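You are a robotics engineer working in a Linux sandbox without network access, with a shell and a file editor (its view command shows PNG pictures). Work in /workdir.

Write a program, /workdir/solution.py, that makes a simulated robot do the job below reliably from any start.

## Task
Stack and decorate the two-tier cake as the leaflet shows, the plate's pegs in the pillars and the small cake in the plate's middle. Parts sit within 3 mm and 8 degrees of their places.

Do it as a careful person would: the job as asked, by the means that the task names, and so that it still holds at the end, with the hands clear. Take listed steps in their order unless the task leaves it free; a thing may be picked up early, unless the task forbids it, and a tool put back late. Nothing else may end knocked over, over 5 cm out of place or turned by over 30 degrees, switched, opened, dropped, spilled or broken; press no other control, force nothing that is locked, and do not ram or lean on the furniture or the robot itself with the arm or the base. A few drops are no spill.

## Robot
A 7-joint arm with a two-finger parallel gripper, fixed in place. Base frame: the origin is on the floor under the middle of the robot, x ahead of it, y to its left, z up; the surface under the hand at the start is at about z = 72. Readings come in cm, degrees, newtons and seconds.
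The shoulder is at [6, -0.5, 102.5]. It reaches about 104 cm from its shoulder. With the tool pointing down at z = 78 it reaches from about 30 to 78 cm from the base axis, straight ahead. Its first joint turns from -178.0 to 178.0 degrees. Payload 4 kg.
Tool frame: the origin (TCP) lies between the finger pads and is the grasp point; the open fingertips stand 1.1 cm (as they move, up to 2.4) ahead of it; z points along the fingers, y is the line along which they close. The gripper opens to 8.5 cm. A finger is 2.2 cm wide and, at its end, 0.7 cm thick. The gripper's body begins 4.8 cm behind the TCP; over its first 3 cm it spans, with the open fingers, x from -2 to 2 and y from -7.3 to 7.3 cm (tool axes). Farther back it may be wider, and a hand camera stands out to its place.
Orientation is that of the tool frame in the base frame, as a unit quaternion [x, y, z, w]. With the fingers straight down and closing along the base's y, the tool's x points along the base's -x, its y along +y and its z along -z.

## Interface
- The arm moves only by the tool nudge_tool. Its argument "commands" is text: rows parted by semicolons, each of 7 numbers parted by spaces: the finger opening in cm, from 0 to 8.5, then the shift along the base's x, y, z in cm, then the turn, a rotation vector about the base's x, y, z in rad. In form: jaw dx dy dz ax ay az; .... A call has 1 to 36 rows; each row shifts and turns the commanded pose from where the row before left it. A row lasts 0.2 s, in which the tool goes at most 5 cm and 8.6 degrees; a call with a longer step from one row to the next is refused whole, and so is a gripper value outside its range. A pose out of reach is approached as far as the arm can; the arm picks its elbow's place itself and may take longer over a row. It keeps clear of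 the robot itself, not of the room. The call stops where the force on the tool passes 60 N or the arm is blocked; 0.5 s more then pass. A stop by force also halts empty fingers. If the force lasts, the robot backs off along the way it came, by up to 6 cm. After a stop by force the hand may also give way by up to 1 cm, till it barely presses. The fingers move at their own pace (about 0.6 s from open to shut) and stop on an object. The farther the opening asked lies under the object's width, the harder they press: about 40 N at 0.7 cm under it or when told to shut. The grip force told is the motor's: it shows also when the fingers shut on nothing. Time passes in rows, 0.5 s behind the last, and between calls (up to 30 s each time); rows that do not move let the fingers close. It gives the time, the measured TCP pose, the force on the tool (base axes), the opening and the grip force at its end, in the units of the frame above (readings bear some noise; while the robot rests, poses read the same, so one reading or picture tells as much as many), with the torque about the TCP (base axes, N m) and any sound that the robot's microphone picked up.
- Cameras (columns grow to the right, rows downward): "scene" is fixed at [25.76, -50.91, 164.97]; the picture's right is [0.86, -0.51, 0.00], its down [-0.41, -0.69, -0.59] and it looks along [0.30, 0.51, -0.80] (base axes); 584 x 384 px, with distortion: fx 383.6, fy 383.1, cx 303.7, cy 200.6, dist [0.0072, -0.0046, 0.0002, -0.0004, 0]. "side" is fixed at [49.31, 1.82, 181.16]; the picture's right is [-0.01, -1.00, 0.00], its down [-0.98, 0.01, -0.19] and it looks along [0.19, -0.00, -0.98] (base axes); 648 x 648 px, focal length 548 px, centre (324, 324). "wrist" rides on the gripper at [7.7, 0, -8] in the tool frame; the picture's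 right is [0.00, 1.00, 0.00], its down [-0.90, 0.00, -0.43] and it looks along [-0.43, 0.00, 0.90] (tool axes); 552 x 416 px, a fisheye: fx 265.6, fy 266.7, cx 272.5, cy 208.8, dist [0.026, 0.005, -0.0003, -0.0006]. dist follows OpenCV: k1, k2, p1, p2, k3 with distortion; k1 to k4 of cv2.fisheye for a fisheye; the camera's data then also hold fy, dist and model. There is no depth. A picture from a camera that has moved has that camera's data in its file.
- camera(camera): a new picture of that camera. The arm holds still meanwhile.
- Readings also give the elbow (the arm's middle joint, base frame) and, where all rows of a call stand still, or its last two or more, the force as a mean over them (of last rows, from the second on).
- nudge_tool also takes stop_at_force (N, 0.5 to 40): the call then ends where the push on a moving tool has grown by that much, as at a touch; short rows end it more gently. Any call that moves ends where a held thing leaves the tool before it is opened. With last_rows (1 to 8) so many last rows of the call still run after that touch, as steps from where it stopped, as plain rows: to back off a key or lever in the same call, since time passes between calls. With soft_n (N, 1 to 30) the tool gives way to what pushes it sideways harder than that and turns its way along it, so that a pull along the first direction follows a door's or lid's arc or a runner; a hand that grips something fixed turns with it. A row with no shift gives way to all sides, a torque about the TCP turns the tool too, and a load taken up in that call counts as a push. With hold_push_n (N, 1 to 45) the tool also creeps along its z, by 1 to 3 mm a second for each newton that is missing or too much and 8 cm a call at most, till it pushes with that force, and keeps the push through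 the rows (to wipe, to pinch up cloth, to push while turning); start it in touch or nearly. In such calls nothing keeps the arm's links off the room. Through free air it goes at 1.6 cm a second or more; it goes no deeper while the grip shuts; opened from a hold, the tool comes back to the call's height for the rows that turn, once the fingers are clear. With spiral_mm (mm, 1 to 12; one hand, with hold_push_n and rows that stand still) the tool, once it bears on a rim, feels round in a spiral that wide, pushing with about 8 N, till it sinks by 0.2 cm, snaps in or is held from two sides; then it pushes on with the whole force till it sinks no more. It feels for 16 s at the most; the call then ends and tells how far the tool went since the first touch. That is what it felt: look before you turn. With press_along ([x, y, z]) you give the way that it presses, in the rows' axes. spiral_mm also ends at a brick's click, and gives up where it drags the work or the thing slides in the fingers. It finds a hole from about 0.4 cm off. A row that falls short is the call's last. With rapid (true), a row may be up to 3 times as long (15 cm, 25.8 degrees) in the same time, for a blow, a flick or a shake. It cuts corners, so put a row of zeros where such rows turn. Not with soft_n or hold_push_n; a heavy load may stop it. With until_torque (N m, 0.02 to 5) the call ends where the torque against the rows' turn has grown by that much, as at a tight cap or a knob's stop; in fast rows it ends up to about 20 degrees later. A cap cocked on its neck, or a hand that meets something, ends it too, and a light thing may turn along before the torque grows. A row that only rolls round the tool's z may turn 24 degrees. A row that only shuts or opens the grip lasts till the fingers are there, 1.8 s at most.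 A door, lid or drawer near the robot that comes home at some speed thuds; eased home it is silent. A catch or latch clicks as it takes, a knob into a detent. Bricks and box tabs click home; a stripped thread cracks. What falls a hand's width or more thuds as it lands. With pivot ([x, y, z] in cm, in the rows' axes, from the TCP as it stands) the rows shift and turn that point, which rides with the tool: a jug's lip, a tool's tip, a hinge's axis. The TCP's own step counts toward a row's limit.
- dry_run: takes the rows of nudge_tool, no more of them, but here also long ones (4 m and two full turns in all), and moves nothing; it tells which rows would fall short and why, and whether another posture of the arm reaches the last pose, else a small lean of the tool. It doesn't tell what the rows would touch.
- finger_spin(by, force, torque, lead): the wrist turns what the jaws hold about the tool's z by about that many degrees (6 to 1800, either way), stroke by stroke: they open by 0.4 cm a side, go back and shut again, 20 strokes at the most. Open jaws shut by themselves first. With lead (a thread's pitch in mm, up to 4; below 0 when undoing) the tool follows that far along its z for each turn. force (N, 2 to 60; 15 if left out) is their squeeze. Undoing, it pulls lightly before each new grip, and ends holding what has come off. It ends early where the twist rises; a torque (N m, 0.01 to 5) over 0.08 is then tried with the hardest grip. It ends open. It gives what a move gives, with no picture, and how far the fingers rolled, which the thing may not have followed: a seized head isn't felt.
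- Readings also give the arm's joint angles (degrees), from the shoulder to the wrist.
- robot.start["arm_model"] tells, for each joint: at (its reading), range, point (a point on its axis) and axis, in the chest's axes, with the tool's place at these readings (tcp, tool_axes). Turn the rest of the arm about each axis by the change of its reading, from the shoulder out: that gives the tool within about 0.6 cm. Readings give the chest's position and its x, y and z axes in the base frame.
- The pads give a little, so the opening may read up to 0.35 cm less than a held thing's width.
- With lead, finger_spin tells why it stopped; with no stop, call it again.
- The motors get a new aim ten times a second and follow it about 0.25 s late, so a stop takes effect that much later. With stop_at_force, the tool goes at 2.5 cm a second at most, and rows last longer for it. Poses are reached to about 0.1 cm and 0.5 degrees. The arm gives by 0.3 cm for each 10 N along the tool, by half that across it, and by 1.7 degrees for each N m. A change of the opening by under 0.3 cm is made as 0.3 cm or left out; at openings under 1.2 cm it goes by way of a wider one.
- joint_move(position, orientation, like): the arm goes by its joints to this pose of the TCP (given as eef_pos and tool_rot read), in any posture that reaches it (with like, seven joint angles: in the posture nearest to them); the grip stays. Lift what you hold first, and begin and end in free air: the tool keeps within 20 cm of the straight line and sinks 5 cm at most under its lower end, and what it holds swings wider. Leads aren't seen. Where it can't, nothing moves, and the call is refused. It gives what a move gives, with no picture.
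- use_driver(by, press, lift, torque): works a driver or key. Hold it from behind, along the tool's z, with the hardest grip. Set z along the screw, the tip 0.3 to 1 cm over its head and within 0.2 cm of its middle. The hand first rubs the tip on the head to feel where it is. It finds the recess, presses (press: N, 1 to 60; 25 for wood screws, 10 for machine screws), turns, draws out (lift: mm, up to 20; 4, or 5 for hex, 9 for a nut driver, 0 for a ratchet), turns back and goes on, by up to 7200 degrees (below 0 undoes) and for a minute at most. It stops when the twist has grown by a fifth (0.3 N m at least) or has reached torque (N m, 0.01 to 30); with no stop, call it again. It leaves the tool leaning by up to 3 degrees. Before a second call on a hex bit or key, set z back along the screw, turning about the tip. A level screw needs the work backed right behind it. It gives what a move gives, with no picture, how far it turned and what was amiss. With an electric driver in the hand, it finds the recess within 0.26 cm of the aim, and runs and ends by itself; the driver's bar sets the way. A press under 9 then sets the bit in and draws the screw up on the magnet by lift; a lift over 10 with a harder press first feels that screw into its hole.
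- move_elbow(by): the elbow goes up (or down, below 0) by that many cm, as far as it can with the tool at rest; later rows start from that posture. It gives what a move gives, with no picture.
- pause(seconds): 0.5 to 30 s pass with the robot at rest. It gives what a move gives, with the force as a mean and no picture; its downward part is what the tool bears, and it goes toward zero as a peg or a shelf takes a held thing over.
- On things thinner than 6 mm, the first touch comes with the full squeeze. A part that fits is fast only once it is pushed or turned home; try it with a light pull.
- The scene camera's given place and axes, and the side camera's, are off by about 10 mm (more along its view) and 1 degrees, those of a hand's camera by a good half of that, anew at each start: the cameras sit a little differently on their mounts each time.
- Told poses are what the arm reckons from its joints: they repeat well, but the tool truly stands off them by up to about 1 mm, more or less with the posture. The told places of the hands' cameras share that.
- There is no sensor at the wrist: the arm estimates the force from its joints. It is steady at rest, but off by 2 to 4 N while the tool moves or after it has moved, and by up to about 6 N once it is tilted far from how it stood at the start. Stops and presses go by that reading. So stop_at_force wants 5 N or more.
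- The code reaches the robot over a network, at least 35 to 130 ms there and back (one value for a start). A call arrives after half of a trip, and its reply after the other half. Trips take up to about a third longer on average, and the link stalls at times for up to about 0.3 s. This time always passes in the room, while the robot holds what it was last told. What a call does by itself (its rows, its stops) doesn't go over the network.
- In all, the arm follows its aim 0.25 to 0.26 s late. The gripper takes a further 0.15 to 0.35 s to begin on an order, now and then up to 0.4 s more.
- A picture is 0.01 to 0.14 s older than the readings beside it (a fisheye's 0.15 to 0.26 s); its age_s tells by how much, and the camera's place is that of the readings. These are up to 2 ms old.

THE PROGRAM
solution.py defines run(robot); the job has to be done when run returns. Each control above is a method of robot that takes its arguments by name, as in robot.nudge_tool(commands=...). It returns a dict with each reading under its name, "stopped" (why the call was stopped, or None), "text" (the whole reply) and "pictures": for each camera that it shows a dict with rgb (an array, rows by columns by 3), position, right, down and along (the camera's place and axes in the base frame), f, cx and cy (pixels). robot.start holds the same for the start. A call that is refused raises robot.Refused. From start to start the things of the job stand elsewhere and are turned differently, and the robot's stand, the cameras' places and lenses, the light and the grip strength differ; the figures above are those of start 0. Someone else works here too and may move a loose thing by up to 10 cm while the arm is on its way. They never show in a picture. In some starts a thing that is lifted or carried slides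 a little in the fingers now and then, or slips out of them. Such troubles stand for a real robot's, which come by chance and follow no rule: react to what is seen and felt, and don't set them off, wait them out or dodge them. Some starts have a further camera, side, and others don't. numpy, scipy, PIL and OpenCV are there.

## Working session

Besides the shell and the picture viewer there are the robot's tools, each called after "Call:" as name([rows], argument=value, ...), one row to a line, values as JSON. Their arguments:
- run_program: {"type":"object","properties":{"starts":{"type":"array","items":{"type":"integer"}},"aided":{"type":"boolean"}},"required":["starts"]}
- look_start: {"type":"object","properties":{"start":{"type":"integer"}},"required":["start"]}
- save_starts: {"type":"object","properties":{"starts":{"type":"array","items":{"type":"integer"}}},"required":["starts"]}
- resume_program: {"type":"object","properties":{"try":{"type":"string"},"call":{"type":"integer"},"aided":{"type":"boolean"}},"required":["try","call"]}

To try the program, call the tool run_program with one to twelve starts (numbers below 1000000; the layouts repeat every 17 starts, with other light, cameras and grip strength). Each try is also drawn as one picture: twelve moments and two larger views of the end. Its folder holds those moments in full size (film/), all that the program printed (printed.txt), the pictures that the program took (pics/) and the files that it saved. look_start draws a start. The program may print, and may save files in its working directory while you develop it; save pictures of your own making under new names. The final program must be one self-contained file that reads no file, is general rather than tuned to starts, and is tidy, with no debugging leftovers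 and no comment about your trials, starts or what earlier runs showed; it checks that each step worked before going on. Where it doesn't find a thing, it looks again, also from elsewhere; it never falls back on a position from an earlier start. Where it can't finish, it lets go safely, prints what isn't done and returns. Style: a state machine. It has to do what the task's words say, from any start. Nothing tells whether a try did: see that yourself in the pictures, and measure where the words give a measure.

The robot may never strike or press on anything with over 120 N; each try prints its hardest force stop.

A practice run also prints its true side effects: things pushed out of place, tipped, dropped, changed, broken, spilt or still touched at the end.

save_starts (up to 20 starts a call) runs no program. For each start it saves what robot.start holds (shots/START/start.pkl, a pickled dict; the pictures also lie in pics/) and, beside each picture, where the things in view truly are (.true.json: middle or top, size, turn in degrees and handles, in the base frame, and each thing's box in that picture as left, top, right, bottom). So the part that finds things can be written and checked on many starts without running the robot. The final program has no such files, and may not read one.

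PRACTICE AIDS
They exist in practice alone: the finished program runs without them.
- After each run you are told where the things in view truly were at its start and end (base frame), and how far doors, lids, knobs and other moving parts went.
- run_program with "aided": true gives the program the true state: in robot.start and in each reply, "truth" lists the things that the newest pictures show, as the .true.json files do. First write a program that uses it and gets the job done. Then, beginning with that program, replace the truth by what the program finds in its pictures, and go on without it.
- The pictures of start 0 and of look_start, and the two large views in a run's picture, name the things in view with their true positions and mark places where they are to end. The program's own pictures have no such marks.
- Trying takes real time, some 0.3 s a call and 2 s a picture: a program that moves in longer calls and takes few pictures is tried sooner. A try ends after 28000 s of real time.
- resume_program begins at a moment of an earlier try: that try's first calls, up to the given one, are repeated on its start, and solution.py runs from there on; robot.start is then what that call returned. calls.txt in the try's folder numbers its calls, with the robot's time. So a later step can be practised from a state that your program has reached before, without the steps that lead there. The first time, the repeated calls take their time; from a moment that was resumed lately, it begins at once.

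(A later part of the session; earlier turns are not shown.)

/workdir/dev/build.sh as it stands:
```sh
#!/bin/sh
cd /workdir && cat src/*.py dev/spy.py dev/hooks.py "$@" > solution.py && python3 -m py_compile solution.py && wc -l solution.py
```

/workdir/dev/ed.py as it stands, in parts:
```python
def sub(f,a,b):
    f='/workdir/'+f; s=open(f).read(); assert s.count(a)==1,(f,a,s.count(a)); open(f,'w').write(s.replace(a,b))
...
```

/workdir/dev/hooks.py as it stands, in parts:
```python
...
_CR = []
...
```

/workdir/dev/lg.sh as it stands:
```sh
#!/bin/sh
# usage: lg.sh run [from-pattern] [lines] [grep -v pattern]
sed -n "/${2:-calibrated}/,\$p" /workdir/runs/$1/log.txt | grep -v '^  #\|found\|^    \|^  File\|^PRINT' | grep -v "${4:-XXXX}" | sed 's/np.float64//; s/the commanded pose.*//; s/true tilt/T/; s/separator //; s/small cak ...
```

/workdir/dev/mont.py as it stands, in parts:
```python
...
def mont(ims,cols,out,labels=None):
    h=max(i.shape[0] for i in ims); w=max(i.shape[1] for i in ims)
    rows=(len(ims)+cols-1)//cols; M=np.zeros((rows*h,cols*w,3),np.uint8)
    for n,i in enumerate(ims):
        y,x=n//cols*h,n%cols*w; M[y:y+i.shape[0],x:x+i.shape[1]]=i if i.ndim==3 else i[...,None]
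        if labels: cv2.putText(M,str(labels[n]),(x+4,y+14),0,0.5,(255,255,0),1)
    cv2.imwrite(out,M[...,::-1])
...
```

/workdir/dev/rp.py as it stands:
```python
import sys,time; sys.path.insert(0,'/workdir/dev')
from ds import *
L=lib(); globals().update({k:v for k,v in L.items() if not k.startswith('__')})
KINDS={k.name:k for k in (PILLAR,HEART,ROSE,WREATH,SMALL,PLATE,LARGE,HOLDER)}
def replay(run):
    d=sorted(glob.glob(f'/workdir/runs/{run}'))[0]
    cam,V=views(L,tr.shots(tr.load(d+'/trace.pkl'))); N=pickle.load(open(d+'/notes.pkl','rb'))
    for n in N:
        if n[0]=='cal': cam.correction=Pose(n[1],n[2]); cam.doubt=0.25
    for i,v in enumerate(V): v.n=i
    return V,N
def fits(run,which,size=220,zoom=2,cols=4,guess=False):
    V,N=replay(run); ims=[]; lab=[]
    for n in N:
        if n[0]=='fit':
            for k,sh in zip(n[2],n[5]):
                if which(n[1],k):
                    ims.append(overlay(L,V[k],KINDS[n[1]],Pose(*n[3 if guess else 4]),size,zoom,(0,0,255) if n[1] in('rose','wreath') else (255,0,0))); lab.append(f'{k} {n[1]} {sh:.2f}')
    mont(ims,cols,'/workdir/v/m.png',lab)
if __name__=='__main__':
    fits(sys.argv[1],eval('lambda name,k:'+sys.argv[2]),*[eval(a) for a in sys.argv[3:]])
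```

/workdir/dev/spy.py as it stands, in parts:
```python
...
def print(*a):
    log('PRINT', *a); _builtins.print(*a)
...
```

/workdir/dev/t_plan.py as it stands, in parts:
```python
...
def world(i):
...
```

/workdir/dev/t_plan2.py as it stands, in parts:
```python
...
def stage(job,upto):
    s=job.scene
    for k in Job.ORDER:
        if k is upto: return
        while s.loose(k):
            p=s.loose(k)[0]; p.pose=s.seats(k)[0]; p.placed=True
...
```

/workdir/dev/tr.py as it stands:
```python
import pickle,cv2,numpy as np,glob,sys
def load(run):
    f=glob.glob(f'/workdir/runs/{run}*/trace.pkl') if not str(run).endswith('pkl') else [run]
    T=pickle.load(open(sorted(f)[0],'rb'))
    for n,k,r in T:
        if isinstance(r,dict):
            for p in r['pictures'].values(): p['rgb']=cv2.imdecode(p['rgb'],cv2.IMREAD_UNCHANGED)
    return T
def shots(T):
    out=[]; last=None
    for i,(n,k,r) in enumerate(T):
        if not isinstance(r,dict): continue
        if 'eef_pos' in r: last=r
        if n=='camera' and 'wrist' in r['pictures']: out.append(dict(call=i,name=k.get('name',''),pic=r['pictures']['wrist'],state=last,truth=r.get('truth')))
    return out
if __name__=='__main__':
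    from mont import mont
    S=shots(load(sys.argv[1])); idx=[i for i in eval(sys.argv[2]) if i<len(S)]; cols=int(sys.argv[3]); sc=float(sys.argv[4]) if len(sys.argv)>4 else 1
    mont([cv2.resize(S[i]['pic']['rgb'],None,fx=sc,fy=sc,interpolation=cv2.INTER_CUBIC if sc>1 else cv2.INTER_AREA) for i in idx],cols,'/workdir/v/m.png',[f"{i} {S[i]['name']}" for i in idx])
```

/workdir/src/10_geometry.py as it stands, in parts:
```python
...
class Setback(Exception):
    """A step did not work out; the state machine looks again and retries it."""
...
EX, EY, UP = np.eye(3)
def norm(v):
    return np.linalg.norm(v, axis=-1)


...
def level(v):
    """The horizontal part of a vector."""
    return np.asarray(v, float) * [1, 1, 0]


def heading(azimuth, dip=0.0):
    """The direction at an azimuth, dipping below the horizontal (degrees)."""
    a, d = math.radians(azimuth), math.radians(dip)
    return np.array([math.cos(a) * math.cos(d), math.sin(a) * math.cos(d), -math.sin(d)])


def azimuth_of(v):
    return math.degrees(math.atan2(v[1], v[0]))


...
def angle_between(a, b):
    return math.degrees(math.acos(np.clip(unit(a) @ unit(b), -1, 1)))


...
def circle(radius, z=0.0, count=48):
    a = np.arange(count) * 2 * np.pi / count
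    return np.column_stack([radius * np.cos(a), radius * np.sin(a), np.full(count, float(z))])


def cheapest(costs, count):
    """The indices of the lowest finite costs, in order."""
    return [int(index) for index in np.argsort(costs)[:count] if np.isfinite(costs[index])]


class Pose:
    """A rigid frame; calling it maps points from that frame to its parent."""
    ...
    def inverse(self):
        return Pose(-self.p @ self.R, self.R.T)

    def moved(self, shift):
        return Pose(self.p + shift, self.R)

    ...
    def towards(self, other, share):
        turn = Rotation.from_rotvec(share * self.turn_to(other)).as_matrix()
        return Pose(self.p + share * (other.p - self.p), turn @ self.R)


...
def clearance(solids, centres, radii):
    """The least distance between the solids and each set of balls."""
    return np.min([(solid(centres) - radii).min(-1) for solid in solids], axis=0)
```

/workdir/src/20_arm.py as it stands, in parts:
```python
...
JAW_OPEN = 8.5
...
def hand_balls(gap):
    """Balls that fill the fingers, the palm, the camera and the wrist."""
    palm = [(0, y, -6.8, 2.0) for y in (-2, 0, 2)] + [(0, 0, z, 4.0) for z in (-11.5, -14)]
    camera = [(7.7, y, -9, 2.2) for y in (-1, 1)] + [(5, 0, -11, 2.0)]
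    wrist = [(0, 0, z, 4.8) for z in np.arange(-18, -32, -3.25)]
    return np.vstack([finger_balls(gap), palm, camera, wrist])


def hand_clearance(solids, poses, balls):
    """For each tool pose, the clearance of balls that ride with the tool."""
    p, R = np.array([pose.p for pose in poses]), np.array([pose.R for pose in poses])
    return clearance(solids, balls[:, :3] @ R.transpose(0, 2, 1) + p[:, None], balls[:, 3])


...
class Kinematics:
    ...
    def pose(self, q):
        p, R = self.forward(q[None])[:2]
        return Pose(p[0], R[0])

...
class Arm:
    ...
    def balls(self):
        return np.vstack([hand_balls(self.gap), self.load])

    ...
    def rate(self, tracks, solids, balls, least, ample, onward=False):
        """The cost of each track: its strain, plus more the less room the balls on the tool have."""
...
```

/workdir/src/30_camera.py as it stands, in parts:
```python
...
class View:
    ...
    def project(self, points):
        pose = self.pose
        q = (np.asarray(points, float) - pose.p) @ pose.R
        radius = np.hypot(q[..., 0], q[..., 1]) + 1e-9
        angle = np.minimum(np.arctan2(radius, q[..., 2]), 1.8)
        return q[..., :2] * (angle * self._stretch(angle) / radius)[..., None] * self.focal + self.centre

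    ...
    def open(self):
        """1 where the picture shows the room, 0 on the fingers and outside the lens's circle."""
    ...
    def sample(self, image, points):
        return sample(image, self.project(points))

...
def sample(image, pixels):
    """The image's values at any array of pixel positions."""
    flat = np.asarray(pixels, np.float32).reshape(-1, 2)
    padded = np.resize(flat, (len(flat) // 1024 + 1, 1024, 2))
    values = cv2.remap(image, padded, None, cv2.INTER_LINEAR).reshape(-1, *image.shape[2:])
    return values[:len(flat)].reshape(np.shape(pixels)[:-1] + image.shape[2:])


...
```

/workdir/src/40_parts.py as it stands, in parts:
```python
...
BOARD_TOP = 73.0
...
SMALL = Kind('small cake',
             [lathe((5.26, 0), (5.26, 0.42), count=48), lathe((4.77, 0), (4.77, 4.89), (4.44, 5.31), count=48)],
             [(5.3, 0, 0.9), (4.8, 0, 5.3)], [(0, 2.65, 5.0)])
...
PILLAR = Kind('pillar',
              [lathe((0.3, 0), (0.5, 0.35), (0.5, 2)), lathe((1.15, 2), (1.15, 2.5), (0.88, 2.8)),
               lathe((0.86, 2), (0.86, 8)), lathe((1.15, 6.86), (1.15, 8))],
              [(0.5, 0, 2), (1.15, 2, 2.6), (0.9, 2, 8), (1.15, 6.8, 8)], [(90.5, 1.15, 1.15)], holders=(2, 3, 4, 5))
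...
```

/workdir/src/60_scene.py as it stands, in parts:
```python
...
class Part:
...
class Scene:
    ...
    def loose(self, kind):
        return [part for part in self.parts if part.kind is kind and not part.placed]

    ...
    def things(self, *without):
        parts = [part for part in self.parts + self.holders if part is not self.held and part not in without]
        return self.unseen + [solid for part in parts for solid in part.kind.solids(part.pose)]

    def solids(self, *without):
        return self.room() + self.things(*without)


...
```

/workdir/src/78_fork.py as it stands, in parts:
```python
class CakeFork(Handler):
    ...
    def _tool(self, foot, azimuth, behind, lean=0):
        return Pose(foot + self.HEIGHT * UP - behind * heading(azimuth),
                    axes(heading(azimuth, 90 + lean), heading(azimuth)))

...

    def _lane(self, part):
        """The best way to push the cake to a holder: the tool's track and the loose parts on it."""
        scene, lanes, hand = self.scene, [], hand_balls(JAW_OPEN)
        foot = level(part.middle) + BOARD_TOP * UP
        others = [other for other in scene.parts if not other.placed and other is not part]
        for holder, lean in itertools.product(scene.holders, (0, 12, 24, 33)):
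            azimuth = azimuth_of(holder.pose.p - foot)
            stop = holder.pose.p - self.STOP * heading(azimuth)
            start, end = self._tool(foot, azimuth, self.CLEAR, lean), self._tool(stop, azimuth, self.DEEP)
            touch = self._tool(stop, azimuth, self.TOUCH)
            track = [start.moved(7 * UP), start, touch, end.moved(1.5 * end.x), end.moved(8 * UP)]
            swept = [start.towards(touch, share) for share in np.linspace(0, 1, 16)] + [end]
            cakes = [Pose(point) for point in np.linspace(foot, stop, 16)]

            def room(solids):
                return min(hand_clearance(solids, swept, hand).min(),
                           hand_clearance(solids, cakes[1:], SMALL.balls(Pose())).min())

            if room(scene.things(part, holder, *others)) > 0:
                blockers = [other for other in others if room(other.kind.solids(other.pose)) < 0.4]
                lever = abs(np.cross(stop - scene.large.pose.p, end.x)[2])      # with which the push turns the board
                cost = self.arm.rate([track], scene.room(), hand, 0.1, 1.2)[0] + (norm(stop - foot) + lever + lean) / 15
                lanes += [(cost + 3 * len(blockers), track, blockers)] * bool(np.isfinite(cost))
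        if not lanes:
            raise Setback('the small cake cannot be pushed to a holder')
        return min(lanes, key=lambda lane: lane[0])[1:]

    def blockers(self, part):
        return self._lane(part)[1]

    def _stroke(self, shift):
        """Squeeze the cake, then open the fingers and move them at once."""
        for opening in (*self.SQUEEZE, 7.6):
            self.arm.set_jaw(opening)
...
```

View /workdir/v/m.png

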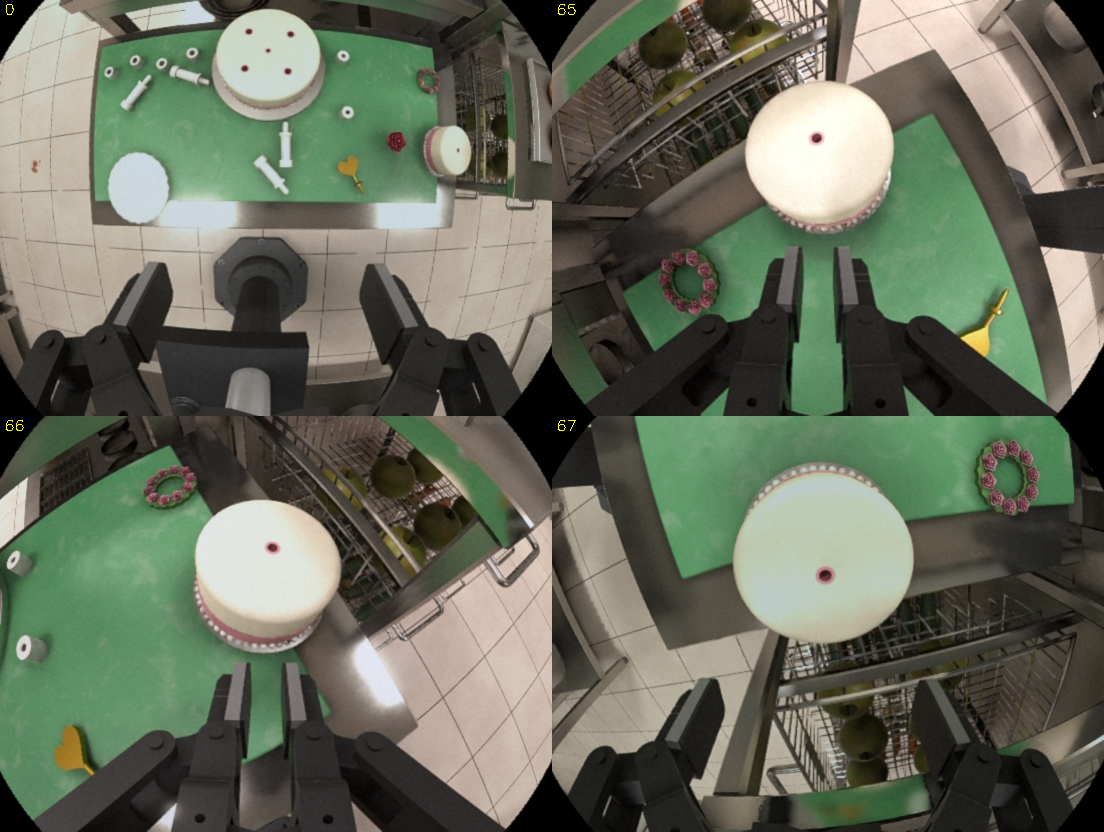

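```bash
cd /workdir && python3 - <<'E'
import sys; sys.path.insert(0,'dev')
from rp import *
V,N=replay('034_start0')
ims=[]
for i in (6,65,66,67):
    im=np.clip(V[i].rgb,0,255).astype(np.uint8).copy()
    for y,z,c in ((-47,90,(255,0,0)),(-48,90,(0,0,255)),(-48,86,(255,255,0))):
        P=np.column_stack([np.linspace(45,85,41),np.full(41,y),np.full(41,z)])
        for p in V[i].project(P): cv2.circle(im,(int(p[0]),int(p[1])),1,c,-1)
    ims.append(im)
mont(ims,2,'/workdir/v/m.png',['6','65','66','67'])
E
```

```text
(no output)
```

View /workdir/v/m.png

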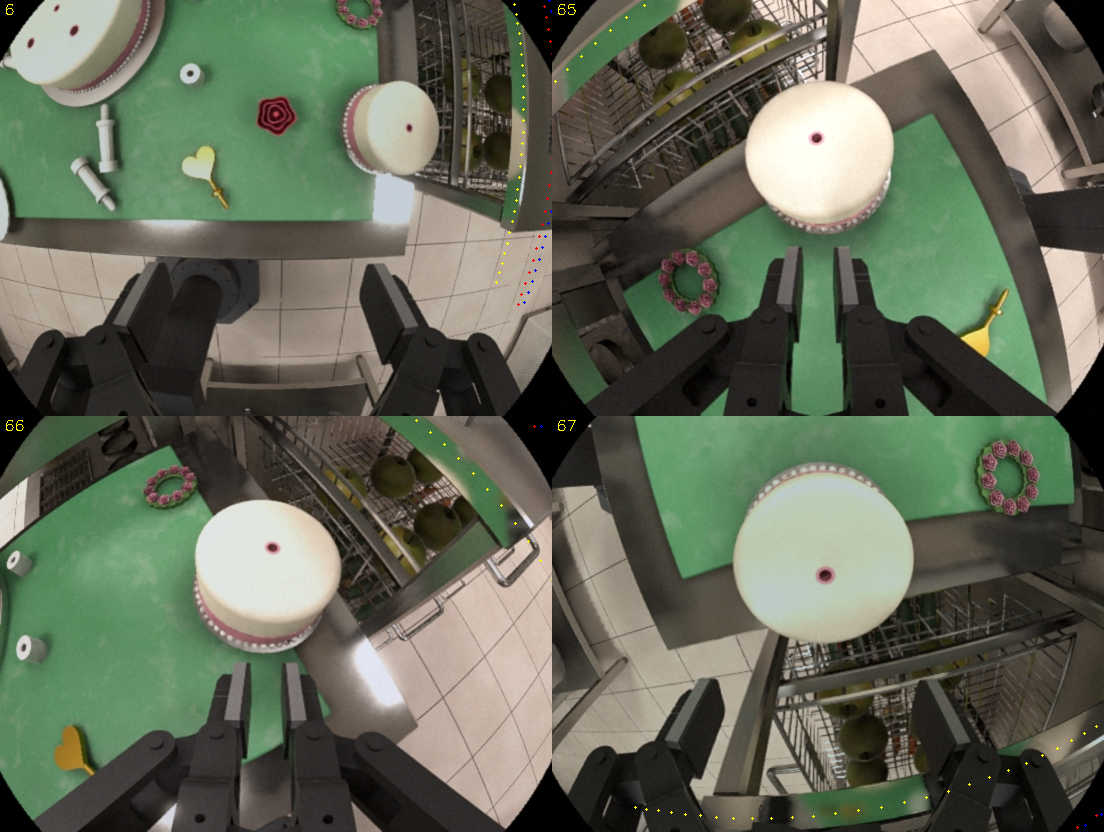

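```bash
cd /workdir && python3 - <<'E'
import sys; sys.path.insert(0,'dev')
from rp import *
V,N=replay('034_start0')
# brightness/greenness profile against elevation angle in the yz plane, at x = 62
for i in (5,6,65,66,67):
    v=V[i]; e=v.pose.p; out=[]
    A=np.arange(10,70,0.25)
    P=np.array([[x,e[1]-12*np.cos(np.radians(a)),e[2]-12*np.sin(np.radians(a))] for a in A for x in e[0]+(np.array([58,60,62,64])-e[0])*12/norm(np.array([-47,86])-e[1:])]).reshape(len(A),4,3)
    c=v.sample(v.rgb,P).mean(1); d=norm(c[4:]-c[:-4]); pk=[j for j in range(2,len(d)-2) if d[j]==d[max(j-4,0):j+5].max() and d[j]>28]
    print(i,e[1:].round(1),[(float(A[j+2]),round(float(e[2]-(e[1]+47)*np.tan(np.radians(A[j+2]))),1),int(d[j])) for j in pk][:7])
E
```

```text
5 [-26.2 102.6] [(21.5, 94.4, 34), (23.75, 93.4, 36), (25.5, 92.7, 71), (27.0, 92.0, 170), (30.25, 90.5, 136), (36.75, 87.1, 117), (40.25, 85.0, 33)]
6 [-26.2 102.6] [(31.75, 89.7, 121), (36.5, 87.2, 75), (39.75, 85.3, 140), (42.75, 83.3, 53), (44.75, 82.0, 70), (47.75, 79.7, 156), (51.5, 76.4, 88)]
65 [-35.7  93.9] [(27.75, 88.0, 40), (33.75, 86.4, 44), (38.25, 85.0, 30), (43.75, 83.1, 88), (46.25, 82.1, 54), (50.75, 80.1, 140), (56.0, 77.1, 107)]
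66 [-35.3  92.3] [(26.75, 86.4, 37), (32.75, 84.8, 32), (38.75, 82.9, 35), (43.5, 81.2, 43), (48.0, 79.3, 57), (50.5, 78.1, 47), (53.25, 76.7, 97)]
67 [-36.5  91.1] [(18.25, 87.7, 39), (21.5, 87.0, 45), (29.5, 85.2, 31), (34.0, 84.1, 50), (45.0, 80.7, 35), (47.75, 79.6, 114), (49.0, 79.1, 108)]
```

```bash
cd /workdir && cat dev/ed.py && python3 - <<'E'
import sys; sys.path.insert(0,'dev')
from ed import *
s=open('src/78_fork.py').read()
a=s.index('    def _lane(self, part):'); b=s.index('    def blockers(self, part):')
s=s[:a]+'''    def _lane(self, part):
        """The best way to push the cake to a holder: the tool's track and the loose parts on it."""
        scene, lanes, hand = self.scene, [], hand_balls(JAW_OPEN)
        foot = level(part.middle) + BOARD_TOP * UP
        others = [other for other in scene.parts if not other.placed and other is not part]
        entries = np.array(list(itertools.product((0, 14, -14, 28, -28), (0, 12, 24))))     # turn and lean
        for holder in scene.holders:
            azimuth = azimuth_of(holder.pose.p - foot)
            stop = holder.pose.p - self.STOP * heading(azimuth)
            touch, end = self._tool(stop, azimuth, self.TOUCH), self._tool(stop, azimuth, self.DEEP)
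            starts = [self._tool(foot, azimuth + turn, self.CLEAR, lean) for turn, lean in entries]
            tracks = [[start.moved(7 * UP), start, touch, end.moved(1.5 * end.x), end.moved(8 * UP)]
                      for start in starts]
            fixed = scene.things(part, holder, *others)
            costs = self.arm.rate(tracks, scene.room() + fixed, hand, 0.1, 1.2) + np.abs(entries).sum(1) / 15
            for index in cheapest(costs, 1):
                swept = [starts[index].towards(touch, share) for share in np.linspace(0, 1, 16)] + [end]
                cakes = [Pose(point) for point in np.linspace(foot, stop, 16)[1:]]

                def room(solids):
                    return min(hand_clearance(solids, swept, hand).min(),
                               hand_clearance(solids, cakes, SMALL.balls(Pose())).min())

                if room(fixed) > 0:
                    blockers = [other for other in others if room(other.kind.solids(other.pose)) < 0.4]
                    lever = abs(np.cross(stop - scene.large.pose.p, end.x)[2])  # with which the push turns the board
                    cost = costs[index] + (norm(stop - foot) + lever) / 15 + 3 * len(blockers)
                    lanes.append((cost, tracks[index], blockers))
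        if not lanes:
            raise Setback('the small cake cannot be pushed to a holder')
        return min(lanes, key=lambda lane: lane[0])[1:]

'''+s[b:]
open('src/78_fork.py','w').write(s)
E
cat > dev/t_lane.py <<'E'
import sys; sys.path.insert(0,'/workdir/dev')
from t_plan2 import *
for i in eval(sys.argv[1]):
    job=world(i); s=job.scene; arm=job.arm
    while len(s.loose(PILLAR))<4: s.parts.append(Part(PILLAR,Pose()))
    stage(job,SMALL); H=job.handlers[SMALL]; part=s.loose(SMALL)[0]
    print(i,s.board.p.round(1), s.board.inverse()(part.pose.p).round(1), 'large',s.board.inverse()(s.large.pose.p).round(1))
    try: t,_=H._lane(part); print('  own', round(azimuth_of(t[1].x)), round(azimuth_of(t[2].x)), round(angle_between(t[1].z,-UP)))
    except Setback as e: print(e)
    s.parts=[p for p in s.parts if p.placed or p is part]
    for x in np.arange(17.5,-18,-3.5):
        row=''
        for y in np.arange(-2.7,-37,-2):
            part.pose=s.board*Pose((x,y,0))
            if clearance(s.things(part),SMALL.balls(part.pose)[None,:,:3],SMALL.balls(part.pose)[:,3])[0]<0: row+=' '; continue
            try: t,_=H._lane(part); row+=str(int(np.argmin([norm(h.pose.p-t[2](9.65*EX)*[1,1,0]-73*UP) for h in s.holders])))
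            except Setback: row+='X'
        print('%6.1f'%x,row)
E
cd dev && time python3 t_lane.py "[0,2,13]"
```

```text
def sub(f,a,b):
    f='/workdir/'+f; s=open(f).read(); assert s.count(a)==1,(f,a,s.count(a)); open(f,'w').write(s.replace(a,b))
def between(f,a,b,new):
    """replace from the start of a up to (not including) b; b=None: to the end"""
    f='/workdir/'+f; s=open(f).read(); assert s.count(a)==1,(f,a,s.count(a)); i=s.index(a); j=len(s) if b is None else s.index(b,i+1); open(f,'w').write(s[:i]+new+s[j:])
0 [64.4 -2.9 73. ] [ -5.2 -37.2   0. ] large [ 8.1 -0.8  0. ]
  own 91 77 12
  17.5       XXXXXXXXXXXX
  14.0          XX00XXXXX
  10.5           0000000X
   7.0          111111101
   3.5          111111111
   0.0           00000000
  -3.5           00000000
  -7.0   X000 00000000000
 -10.5 X00000000000000000
 -14.0 000000000000000000
 -17.5 000000000000000000
2 [47.   1.3 73. ] [ -1.7 -27.7   0.1] large [-1.7 -0.   0. ]
  own 86 86 0
  17.5 XXXXXXXXXXXXXXXXXX
  14.0 XXXX     XX111111X
  10.5           11111101
   7.0          110000001
   3.5          000000000
   0.0           00000000
  -3.5           00000000
  -7.0        00000000000
 -10.5       X00000000000
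 -14.0     XXX00000000000
 -17.5 XXXXXXX0000000000X
13 [ 48.9 -10.3  73. ] [-14.3 -31.5  -0. ] large [5.3 0.5 0. ]
  own 51 51 0
  17.5     XXXXXXXXXXXXXX
  14.0          XX111111X
  10.5           11111111
   7.0          111111111
   3.5          111111100
   0.0           00000000
  -3.5           00000000
  -7.0     00 00000000000
 -10.5 XXX000000000000000
 -14.0 XX0000000000000000
 -17.5 00000000000000000X
real	0m46.287s
user	0m46.288s
sys	0m0.052s
```

```bash
cd /workdir && sh dev/build.sh
```

```text
2257 solution.py
```

Call:
run_program(starts=[0,7,8,9], aided=true)

```text
start 0: the program ran to its end; ended at 1062 s after 763 calls; force stops 0; side effects: none; picture: runs/035_start0/film.png
truly, at the start (base frame, cm): large iced cake middle [72.5, -3.7, 76.8], turned -4.0 degrees; cake pillar middle [70.9, 10.8, 74.1], turned 157.0 degrees; cake pillar middle [68.9, 21.9, 74.1], turned -133.0 degrees; cake pillar middle [57.8, -6.9, 74.1], turned -88.0 degrees; cake pillar middle [52.1, -4.7, 74.1], turned 131.0 degrees; sugar rose middle [59.0, -26.9, 75.3], turned 50.0 degrees; separator plate middle [50.0, 21.4, 73.7], turned -135.0 degrees; small iced cake middle [58.4, -39.5, 75.6], turned -118.0 degrees; sugar wreath middle [73.0, -36.6, 73.6], turned 149.0 degrees; heart topper middle [52.2, -19.8, 73.7], turned 122.0 degrees
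truly, at the end (base frame, cm): large iced cake middle [72.6, -3.6, 76.8], turned -4.0 degrees; cake pillar middle [75.7, -7.2, 82.7], turned 153.0 degrees; cake pillar middle [76.2, -0.4, 82.7], turned 49.0 degrees; cake pillar middle [69.4, 0.1, 82.7], turned 94.0 degrees; cake pillar middle [69.0, -6.7, 82.7], turned 78.0 degrees; sugar rose middle [72.6, -3.6, 81.0], turned 123.0 degrees; separator plate middle [72.6, -3.6, 86.4], turned 175.0 degrees; small iced cake middle [58.4, -39.6, 75.6], turned -119.0 degrees; sugar wreath middle [73.0, -36.5, 73.6], turned 149.0 degrees; heart topper middle [52.2, -19.8, 73.7], turned 122.0 degrees; two-tier cake leaflet middle [95.7, 3.1, 100.5], turned -93.0 degrees; green prep board middle [64.4, -3.0, 73.6], turned -90.0 degrees; pasta roller crank middle [95.3, -29.5, 92.8], turned to -0.0 degrees (shut 0.0, open 360.0)
truly, parts that move: pasta roller crank turns from 0 (shut) to 360 (open) degrees: -0 at the start, -0 to -0 on the way, -0 at the end; pasta roller front roll turns from 0 (shut) to 360 (open) degrees: 0 at the start, 0 to 0 on the way, 0 at the end; pasta roller back roll turns from 0 (shut) to 360 (open) degrees: -0 at the start, -0 to -0 on the way, -0 at the end
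Setback: the pillar does not go in.
Setback: the small cake cannot be pushed to a holder.
Setback: the small cake cannot be pushed to a holder.
Setback: the small cake cannot be pushed to a holder.
Setback: the small cake cannot be pushed to a holder.
Setback: the small cake cannot be pushed to a holder.
Setback: the small cake cannot be pushed to a holder.
Setback: the small cake cannot be pushed to a holder.
Setback: the small cake cannot be pushed to a holder.
Setback: the small cake cannot be pushed to a holder.
Setback: the small cake cannot be pushed to a holder.
Not done: small cake, wreath, heart.

start 7: the program ran to its end; ended at 849 s after 557 calls; force stops 0; side effects: none; picture: runs/035_start7/film.png
truly, at the start (base frame, cm): large iced cake middle [59.8, 1.4, 76.8], turned -91.0 degrees; cake pillar middle [67.8, 22.7, 74.1], turned 5.0 degrees; cake pillar middle [63.5, 26.4, 74.1], turned -2.0 degrees; cake pillar middle [62.7, 33.8, 74.1], turned -55.0 degrees; cake pillar middle [69.3, 30.8, 74.1], turned 55.0 degrees; sugar rose middle [55.7, -34.4, 75.3], turned 80.0 degrees; separator plate middle [49.4, 26.7, 73.7], turned -75.0 degrees; small iced cake middle [52.9, -16.6, 75.6], turned 3.0 degrees; sugar wreath middle [70.0, -29.3, 73.6], turned 87.0 degrees; heart topper middle [66.6, -14.4, 73.7], turned 37.0 degrees; green prep board middle [61.3, 1.4, 73.6], turned -91.0 degrees
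truly, at the end (base frame, cm): large iced cake middle [59.9, 1.3, 76.8], turned -91.0 degrees; cake pillar middle [56.5, 4.7, 82.7], turned 75.0 degrees; cake pillar middle [63.3, 4.7, 82.7], turned 92.0 degrees; cake pillar middle [63.3, -2.1, 82.7], turned 113.0 degrees; cake pillar middle [56.5, -2.1, 82.7], turned 149.0 degrees; sugar rose middle [59.9, 1.3, 81.0], turned 80.0 degrees; separator plate middle [59.9, 1.2, 86.4], turned -90.0 degrees; small iced cake middle [52.9, -16.7, 75.6], turned 3.0 degrees; sugar wreath middle [70.1, -29.4, 73.6], turned 87.0 degrees; heart topper middle [66.6, -14.4, 73.7], turned 37.0 degrees; green prep board middle [61.3, 1.4, 73.6], turned -91.0 degrees; cooking apple middle [57.1, -52.4, 66.6], turned -8.0 degrees; cooking apple middle [68.5, -51.7, 66.6], turned 2.0 degrees; sugared doughnut middle [62.8, -56.9, 88.8]
truly, parts that move: pasta roller crank turns from 0 (shut) to 360 (open) degrees: -0 at the start, -0 to -0 on the way, -0 at the end; cooking apple basket slides from 0 (shut) to 250 (open) mm: 0 at the start, 0 to 0 on the way, 0 at the end; pasta roller front roll turns from 0 (shut) to 360 (open) degrees: 0 at the start, 0 to 0 on the way, 0 at the end; pasta roller back roll turns from 0 (shut) to 360 (open) degrees: -0 at the start, -0 to -0 on the way, -0 at the end
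Setback: the rose has slid in the fingers.
Setback: the pillar does not go in.
Setback: the pillar has slid in the fingers.
^^^^^^^^^^^^^
  File "solution.py", line 1878, in take
    if arm.feel(start, 2.5, 8):
       ~~~~~~~~^^^^^^^^^^^^^^^
  File "solution.py", line 2207, in g
    if after: after(self, r, *a, **k)
              ~~~~~^^^^^^^^^^^^^^^^^^
  File "solution.py", line 2245, in <lambda>
    _hook(Arm, 'feel', after=lambda s, r, goal, *a, **k: _CR[2].append('(%d,%d,%d)' % tuple(np.round(100 * (s.pose(_CR[1]) - _CR[0].pop(0)(_CR[1]))))))
                                                                                                                             ~~~~~~~~~~^^^
IndexError: pop from empty list

start 8: the program ran to its end; ended at 1212 s after 795 calls; force stops 0; side effects: none; picture: runs/035_start8/film.png
truly, at the start (base frame, cm): large iced cake middle [51.8, -3.8, 76.8], turned 87.0 degrees; cake pillar middle [56.2, 29.0, 74.1], turned 142.0 degrees; cake pillar middle [57.9, 22.6, 74.1], turned -16.0 degrees; cake pillar middle [51.2, 15.8, 74.1], turned 122.0 degrees; cake pillar middle [56.4, 9.7, 74.1], turned -59.0 degrees; sugar rose middle [50.8, -35.1, 75.3], turned 97.0 degrees; separator plate middle [41.9, 21.7, 73.7], turned -55.0 degrees; small iced cake middle [56.3, -24.9, 75.6], turned 157.0 degrees; sugar wreath middle [58.1, -37.2, 73.6], turned -27.0 degrees; heart topper middle [41.7, -38.9, 73.3], turned 171.0 degrees; green prep board middle [49.1, -3.5, 73.6], turned -92.0 degrees; pasta roller crank middle [80.3, -29.5, 92.8], turned to -0.0 degrees (shut 0.0, open 360.0); two-tier cake leaflet middle [82.4, 10.2, 100.6], turned -85.0 degrees; bench cloth middle [92.3, -1.3, 87.1], its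 own corners [[85.5, 7.1, 87.3], [85.0, -8.7, 87.1], [98.7, -9.5, 87.1], [99.2, 6.3, 87.1]], 100% lying open
truly, at the end (base frame, cm): large iced cake middle [51.8, -3.7, 76.8], turned 88.0 degrees; cake pillar middle [48.6, -0.2, 82.7], turned 50.0 degrees; cake pillar middle [48.3, -6.9, 82.7], turned 50.0 degrees; cake pillar middle [55.1, -7.3, 82.7], turned -26.0 degrees; cake pillar middle [55.4, -0.5, 82.7], turned -171.0 degrees; sugar rose middle [51.8, -3.7, 81.0], turned 119.0 degrees; separator plate middle [51.0, -5.0, 86.4], turned -74.0 degrees; small iced cake middle [56.3, -24.9, 75.6], turned 157.0 degrees; sugar wreath middle [58.1, -37.2, 73.6], turned -27.0 degrees; heart topper middle [41.7, -38.9, 73.3], turned 171.0 degrees; green prep board middle [49.1, -3.5, 73.6], turned -92.0 degrees; two-tier cake leaflet middle [82.4, 10.2, 100.6], turned -85.0 degrees
truly, parts that move: pasta roller crank turns from 0 (shut) to 360 (open) degrees: -0 at the start, -0 to -0 on the way, -0 at the end; cooking apple basket slides from 0 (shut) to 250 (open) mm: 0 at the start, 0 to 0 on the way, 0 at the end; pasta roller front roll turns from 0 (shut) to 360 (open) degrees: 0 at the start, 0 to 0 on the way, 0 at the end; pasta roller back roll turns from 0 (shut) to 360 (open) degrees: -0 at the start, -0 to -0 on the way, -0 at the end
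Setback: the pillar does not go in.
Setback: the separator plate does not sit in its place.
Setback: the plate is not seen between the fingers.
Setback: no separator plate is seen.
Setback: no separator plate is seen.
Setback: no separator plate is seen.
Setback: no separator plate is seen.
Setback: no separator plate is seen.
Not done: separator plate, small cake, wreath, heart.

start 9: the program ran to its end; ended at 707 s after 427 calls; force stops 0; side effects: none; picture: runs/035_start9/film.png
truly, at the start (base frame, cm): large iced cake middle [57.5, -2.5, 76.8], turned -90.0 degrees; cake pillar middle [68.5, 29.0, 77.2], turned -90.0 degrees; cake pillar middle [62.6, 31.7, 74.0], turned -156.0 degrees; cake pillar middle [64.3, 18.2, 74.1], turned 150.0 degrees; cake pillar middle [69.5, 15.4, 74.1], turned -59.0 degrees; sugar rose middle [69.0, -27.9, 75.3], turned -109.0 degrees; separator plate middle [50.7, 21.1, 73.7], turned 166.0 degrees; small iced cake middle [43.1, -29.1, 75.6], turned -174.0 degrees; sugar wreath middle [68.2, -35.6, 73.6], turned -180.0 degrees; heart topper middle [63.8, -22.7, 73.7], turned 171.0 degrees; green prep board middle [59.0, -2.5, 73.6], turned -90.0 degrees
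truly, at the end (base frame, cm): large iced cake middle [57.5, -2.5, 76.8], turned -90.0 degrees; cake pillar middle [60.9, 0.9, 82.7], turned -165.0 degrees; cake pillar middle [60.9, -5.9, 82.7], turned 125.0 degrees; cake pillar middle [54.1, -5.9, 82.7], turned 111.0 degrees; cake pillar middle [54.1, 0.9, 82.7], turned 60.0 degrees; sugar rose middle [57.5, -2.5, 81.0], turned -36.0 degrees; separator plate middle [51.3, 20.1, 73.7], turned 165.0 degrees; small iced cake middle [43.1, -29.1, 75.6], turned -174.0 degrees; sugar wreath middle [68.2, -35.6, 73.6], turned -180.0 degrees; heart topper middle [63.8, -22.7, 73.7], turned 171.0 degrees; green prep board middle [59.0, -2.5, 73.6], turned -90.0 degrees
truly, parts that move: pasta roller crank turns from 0 (shut) to 360 (open) degrees: -0 at the start, -0 to -0 on the way, -0 at the end; pasta roller front roll turns from 0 (shut) to 360 (open) degrees: 0 at the start, 0 to 0 on the way, 0 at the end; pasta roller back roll turns from 0 (shut) to 360 (open) degrees: -0 at the start, -0 to -0 on the way, -0 at the end
Setback: there is no clear way to a pose.
Setback: there is no clear way to a pose.
Setback: there is no clear way to a pose.
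Setback: there is no clear way to a pose.
Setback: there is no clear way to a pose.
Setback: there is no clear way to a pose.
Setback: there is no clear way to a pose.
Setback: there is no clear way to a pose.
Setback: there is no clear way to a pose.
Setback: there is no clear way to a pose.
Not done: separator plate, small cake, wreath, heart.
```

```bash
cd /workdir && python3 - <<'E'
import sys; sys.path.insert(0,'dev')
from ed import *
sub('dev/hooks.py',"lambda s, r, goal, *a, **k: _CR[2].append(","lambda s, r, goal, *a, **k: _CR and _CR[0] and _CR[2].append(")
E
sh dev/lg.sh 035_start8 "== take separator" 60 "dots"
```

```text
== take plate [41.98 21.76 73.78] call 390 pic 60
fit plate pics [60, 61] shares [1. 1.] moved [0. -0.04 -0.07] turn 0.8 at [41.98 21.71 73.71] tilt 0 err [0.08 0.01 0.01] T 0 yaw -55.0
fit plate pics [60, 61, 62] shares [0.99 0.96 0.79] moved [-0.01 -0.04 0.02] turn 1.3 at [41.99 21.67 73.77] tilt 1 err [0.09 -0.03 0.07] T 0 yaw -55.0
creep left 0.09 (-5,2,0) (8,3,0) (-9,-1,-1) [-0.6 -0.5 -1.4] None
hold plate [-0. -0.5 8.49] z [0. 1. 0.] x [0.77 0. 0.64] at [41.97 21.68 70.74] tilt 32 err [0.07 -0.02 -2.96] T 0 yaw -55.0 my yaw 4.7
== measure plate [42. 21.71 73.75] call 415 pic 63
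glide 330 1.26 [42.41 26.31 91.42] z [0.41 -0.49 -0.77] x [0.76 0.65 -0.] q [61. 36. 1. 97. 40. 69. -42.]
hold plate [-0.03 -0.51 8.47] z [-0.05 1. 0.02] x [0.91 0.04 0.42] at [45.65 22.43 84.62] tilt 51 err [-0.15 0.33 -0.18] T 47 yaw -58.0 my yaw 22.1
== put plate [42. 21.71 73.75] call 431 pic 64
glide 0 0.94 [48.8 4.12 89.86] z [0.37 -0.93 0.02] x [0.93 0.37 -0.05] q [59. 67. 19. 102. 57. 82. -68.]
fit plate pics [64] shares [0.78] moved [-0.01 -0.01 0.01] turn 0.5 at [51.9 -3.77 89.55] tilt 1 err [0. 0.13 -0.35] T 4 yaw -73.0
hold plate [-0.04 -0.5 8.47] z [-0.04 1. 0.01] x [0.91 0.03 0.42] at [51.9 -3.77 89.55] tilt 1 err [0. 0.13 -0.35] T 4 yaw -73.0 my yaw -2.8
creep left 0.06 (1,0,6) (4,-3,4) (1,-1,23) (-1,-6,-1) [0. -1.6 2.7] None
fit plate pics [65] shares [0.13] moved [0.03 0.01 0.03] turn 1.0 at [52. -3.83 86.48] tilt 1 err [0.2 0.17 -1.12] T 11 yaw -74.0
== release plate [51.98 -3.79 86.44] call 454 pic 66
== check plate [51.98 -3.79 86.44] call 458 pic 66
fit plate pics [66, 67] shares [0.92 0.9] moved [-0.22 -0.14 0.52] turn 6.8 at [51.76 -3.92 86.96] tilt 7 err [0.06 0.08 -0.04] T 7 yaw -75.0
== choose at 468
== take plate [51.76 -3.92 86.96] call 469 pic 68
fit plate pics [68, 69] shares [0.66 0.88] moved [-0. -0.07 0.01] turn 1.1 at [51.76 -3.99 86.97] tilt 7 err [0.06 0.01 -0.03] T 7 yaw -75.0
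NOT flat at [51.76 -3.99 86.97] tilt 7 err [0.06 0.01 -0.03] T 7 yaw -75.0
fit plate pics [68, 69, 70] shares [0.64 0.87 0.65] moved [-0.01 0.03 -0.05] turn 0.3 at [51.75 -3.96 86.92] tilt 7 err [0.05 0.04 -0.08] T 7 yaw -75.0
NOT flat at [51.75 -3.96 86.92] tilt 7 err [0.05 0.04 -0.08] T 7 yaw -75.0
creep left 0.04 (-4,2,1) (1,-3,-3) (3,2,2) [0.1 -2.3 0.6] None
hold plate [0. -0.5 8.49] z [0. 1. 0.] x [0.98 0. -0.17] at [51.67 -4. 84.06] tilt 32 err [-0.03 -0. -2.94] T 7 yaw -75.0 my yaw -1.7
== measure plate [51.75 -3.96 86.92] call 492 pic 71
glide 92 1.74 [51.73 16.51 92.42] z [-0.06 -0.34 -0.94] x [0.98 -0.18 -0.] q [39. 40. 18. 77. 6. 77. -36.]
SETBACK the plate is not seen between the fingers
== recover plate [51.75 -3.96 86.92] call 508 pic 72
== measure plate [51.75 -3.96 86.92] call 510 pic 72
glide 92 0.04 [51.77 16.49 92.34] z [-0.06 -0.34 -0.94] x [0.98 -0.18 -0.] q [39. 40. 18. 77. 6. 77. -36.]
hold plate [-0.26 -0.03 8.47] z [0. 1. -0.07] x [0.92 -0.03 -0.39] at [50.98 13.7 84.38] tilt 66 err [0.08 0.1 0.18] T 65 yaw -54.0 my yaw -0.4
== put plate [51.75 -3.96 86.92] call 526 pic 73
glide None False [51.77 16.49 92.34] z [-0.06 -0.34 -0.94] x [0.98 -0.18 -0.] q [39. 40. 18. 77. 6. 77. -36.]
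== park plate [51.75 -3.96 86.92] call 526 pic 73
glide 0 0.0 [53.11 3.54 97.7] z [-0.17 -0.98 0.] x [0.98 -0.17 -0.] q [46. 70. 31. 64. 40. 108. -38.]
== release plate [51.67 -4.95 86.92] call 543 pic 73
== survey plate [51.67 -4.95 86.92] call 547 pic 73
fit large cake pics [76, 75, 77, 78] shares [0.68 0.61 0.4 0.4] moved [0.03 0.03 0.23] turn 0.0 at [51.89 -3.69 77.06] tilt 0 err [0.09 0.01 0.26] T 0 yaw 88.0
fit large cake pics [82, 81, 79, 83] shares [0.41 0.73 0.47 0.41] moved [0.05 0.02 0.13] turn 0.0 at [51.91 -3.71 76.96] tilt 0 err [0.11 -0.01 0.16] T 0 yaw 88.0
== choose at 594
SETBACK no plate is seen
== recover plate [51.67 -4.95 86.92] call 595 pic 85
== survey plate [51.67 -4.95 86.92] call 596 pic 85
fit large cake pics [88, 87, 89, 85] shares [0.53 0.84 0.37 0.42] moved [0.08 0.03 0.15] turn 0.1 at [51.94 -3.69 76.98] tilt 0 err [0.14 0.01 0.18] T 0 yaw 88.0
fit large cake pics [94, 93, 95, 96] shares [0.65 0.59 0.46 0.52] moved [0.02 0.06 0.3] turn 0.1 at [51.89 -3.66 77.13] tilt 0 err [0.09 0.04 0.33] T 0 yaw 88.0
== choose at 643
SETBACK no plate is seen
== recover plate [51.67 -4.95 86.92] call 644 pic 97
== survey plate [51.67 -4.95 86.92] call 645 pic 97
fit large cake pics [100, 99, 97, 101] shares [0.41 0.73 0.48 0.43] moved [0.04 0. 0.12] turn 0.0 at [51.9 -3.72 76.95] tilt 0 err [0.1 -0.02 0.15] T 0 yaw 88.0
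fit large cake pics [106, 105, 107, 103] shares [0.53 0.82 0.35 0.42] moved [0.08 0.02 0.19] turn 0.1 at [51.94 -3.71 77.01] tilt 0 err [0.14 -0.01 0.21] T 0 yaw 88.0
== choose at 692
SETBACK no plate is seen
== recover plate [51.67 -4.95 86.92] call 693 pic 109
== survey plate [51.67 -4.95 86.92] call 694 pic 109
fit large cake pics [112, 111, 113, 114] shares [0.68 0.59 0.46 0.45] moved [0.03 0.04 0.27] turn 0.1 at [51.89 -3.69 77.09] tilt 0 err [0.09 0.01 0.29] T 0 yaw 88.0
fit large cake pics [118, 117, 115, 119] shares [0.41 0.73 0.44 0.41] moved [0.02 0. 0.1] turn 0.0 at [51.89 -3.72 76.93] tilt 0 err [0.09 -0.02 0.13] T 0 yaw 88.0
== choose at 741
SETBACK no plate is seen
```

```bash
cd /workdir && sh dev/lg.sh 035_start9 "== take separator" 26 "dots"; for r in 0 7 8; do grep -B4 "SETBACK the pillar does not" runs/035_start$r/log.txt | grep "^@" | cut -c1-200;  grep -B12 "SETBACK the pillar does not" runs/035_start$r/log.txt | grep "creep"| cut -c1-200; done
```

```text
== take plate [50.74 21.13 73.84] call 369 pic 55
fit plate pics [55, 56] shares [1. 1.] moved [-0.01 -0.03 0.01] turn 0.7 at [50.73 21.09 73.85] tilt 0 err [0.03 -0.01 0.15] T 0 yaw 166.0
fit plate pics [55, 56, 57] shares [0.99 1. 0.78] moved [0.03 -0.05 0.14] turn 0.7 at [50.74 21.06 73.89] tilt 1 err [0.04 -0.04 0.19] T 0 yaw 166.0
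creep left 0.03 (1,6,0) (0,0,1) (-2,2,1) [-0.4 -3.1 1.9] None
hold plate [-0. -0.5 8.49] z [0. 1. 0.] x [0.77 0. 0.64] at [50.81 21.19 70.8] tilt 32 err [0.11 0.09 -2.9] T 0 yaw 166.0 my yaw 4.8
== measure plate [50.72 21.11 73.75] call 392 pic 58
glide 330 1.26 [51.78 27.13 91.39] z [0.42 -0.49 -0.76] x [0.76 0.65 0.01] q [52. 42. -1. 85. 43. 69. -33.]
hold plate [-0.09 -0.51 8.48] z [-0. 1. 0.] x [0.82 0. -0.57] at [55.04 23.24 84.59] tilt 50 err [0.14 -0.06 -0.01] T 50 yaw 178.0 my yaw 64.4
== put plate [50.72 21.11 73.75] call 408 pic 59
glide None False [51.78 27.13 91.4] z [0.42 -0.49 -0.76] x [0.76 0.65 0.01] q [52. 42. -1. 85. 43. 69. -33.]
== park plate [50.72 21.11 73.75] call 408 pic 59
glide 0 0.0 [45.78 27. 84.41] z [0.65 -0.76 0.] x [0.76 0.65 0.] q [76. 76. 13. 79. 56. 94. -63.]
== release plate [51.37 20.35 73.75] call 423 pic 59
== survey plate [51.37 20.35 73.75] call 427 pic 59
SETBACK there is no clear way to a pose
== recover plate [51.37 20.35 73.75] call 427 pic 59
== survey plate [51.37 20.35 73.75] call 428 pic 59
SETBACK there is no clear way to a pose
== recover plate [51.37 20.35 73.75] call 428 pic 59
== survey plate [51.37 20.35 73.75] call 428 pic 59
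SETBACK there is no clear way to a pose
== recover plate [51.37 20.35 73.75] call 428 pic 59
== survey plate [51.37 20.35 73.75] call 428 pic 59
SETBACK there is no clear way to a pose
== recover plate [51.37 20.35 73.75] call 428 pic 59
== survey plate [51.37 20.35 73.75] call 428 pic 59
@   creep left 1.63 (4,1,2) (2,-1,-4) (2,-1,3) (-5,4,22) [ 1.5 -0.1 -3.1] stopped in row 10: the force o
@   drift 0.0
@   in hand at [76.13 -0.38 84.48] tilt 0 err [-0.17  0.12 -0.02] true tilt 1 yaw 64.0 seat [76.17 -0.43 78.71]
@ SETBACK the pillar does not go in
@   creep left 1.63 (4,1,2) (2,-1,-4) (2,-1,3) (-5,4,22) [ 1.5 -0.1 -3.1] stopped in row 10: the force o
@   creep left 1.61 (9,-2,5) (2,1,3) (-4,1,-4) (0,0,21) [-2.1 -1.1  1.8] stopped in row 10: the force o
@   drift 1.0
@   in hand at [63.21  4.41 84.45] tilt 0 err [-0.09  0.01 -0.05] true tilt 1 yaw 78.0 seat [63.22  4.39 78.71]
@ SETBACK the pillar does not go in
@   creep left 1.61 (9,-2,5) (2,1,3) (-4,1,-4) (0,0,21) [-2.1 -1.1  1.8] stopped in row 10: the force o
@   creep left 1.62 (-1,3,-8) (-4,-9,5) (4,2,3) (0,-1,22) [2.3 2.6 0.4] stopped in row 10: the force o
@   drift 1.0
@   in hand at [55.02 -7.35 84.43] tilt 0 err [-0.08 -0.15  0.03] true tilt 1 yaw -26.0 seat [55.03 -7.33 78.69]
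@ SETBACK the pillar does not go in
@   creep left 1.62 (-1,3,-8) (-4,-9,5) (4,2,3) (0,-1,22) [2.3 2.6 0.4] stopped in row 10: the force o
```

```bash
cd /workdir && python3 dev/tr.py 035_start8 "[63,64,65,71]" 2 1
```

```text
(no output)
```

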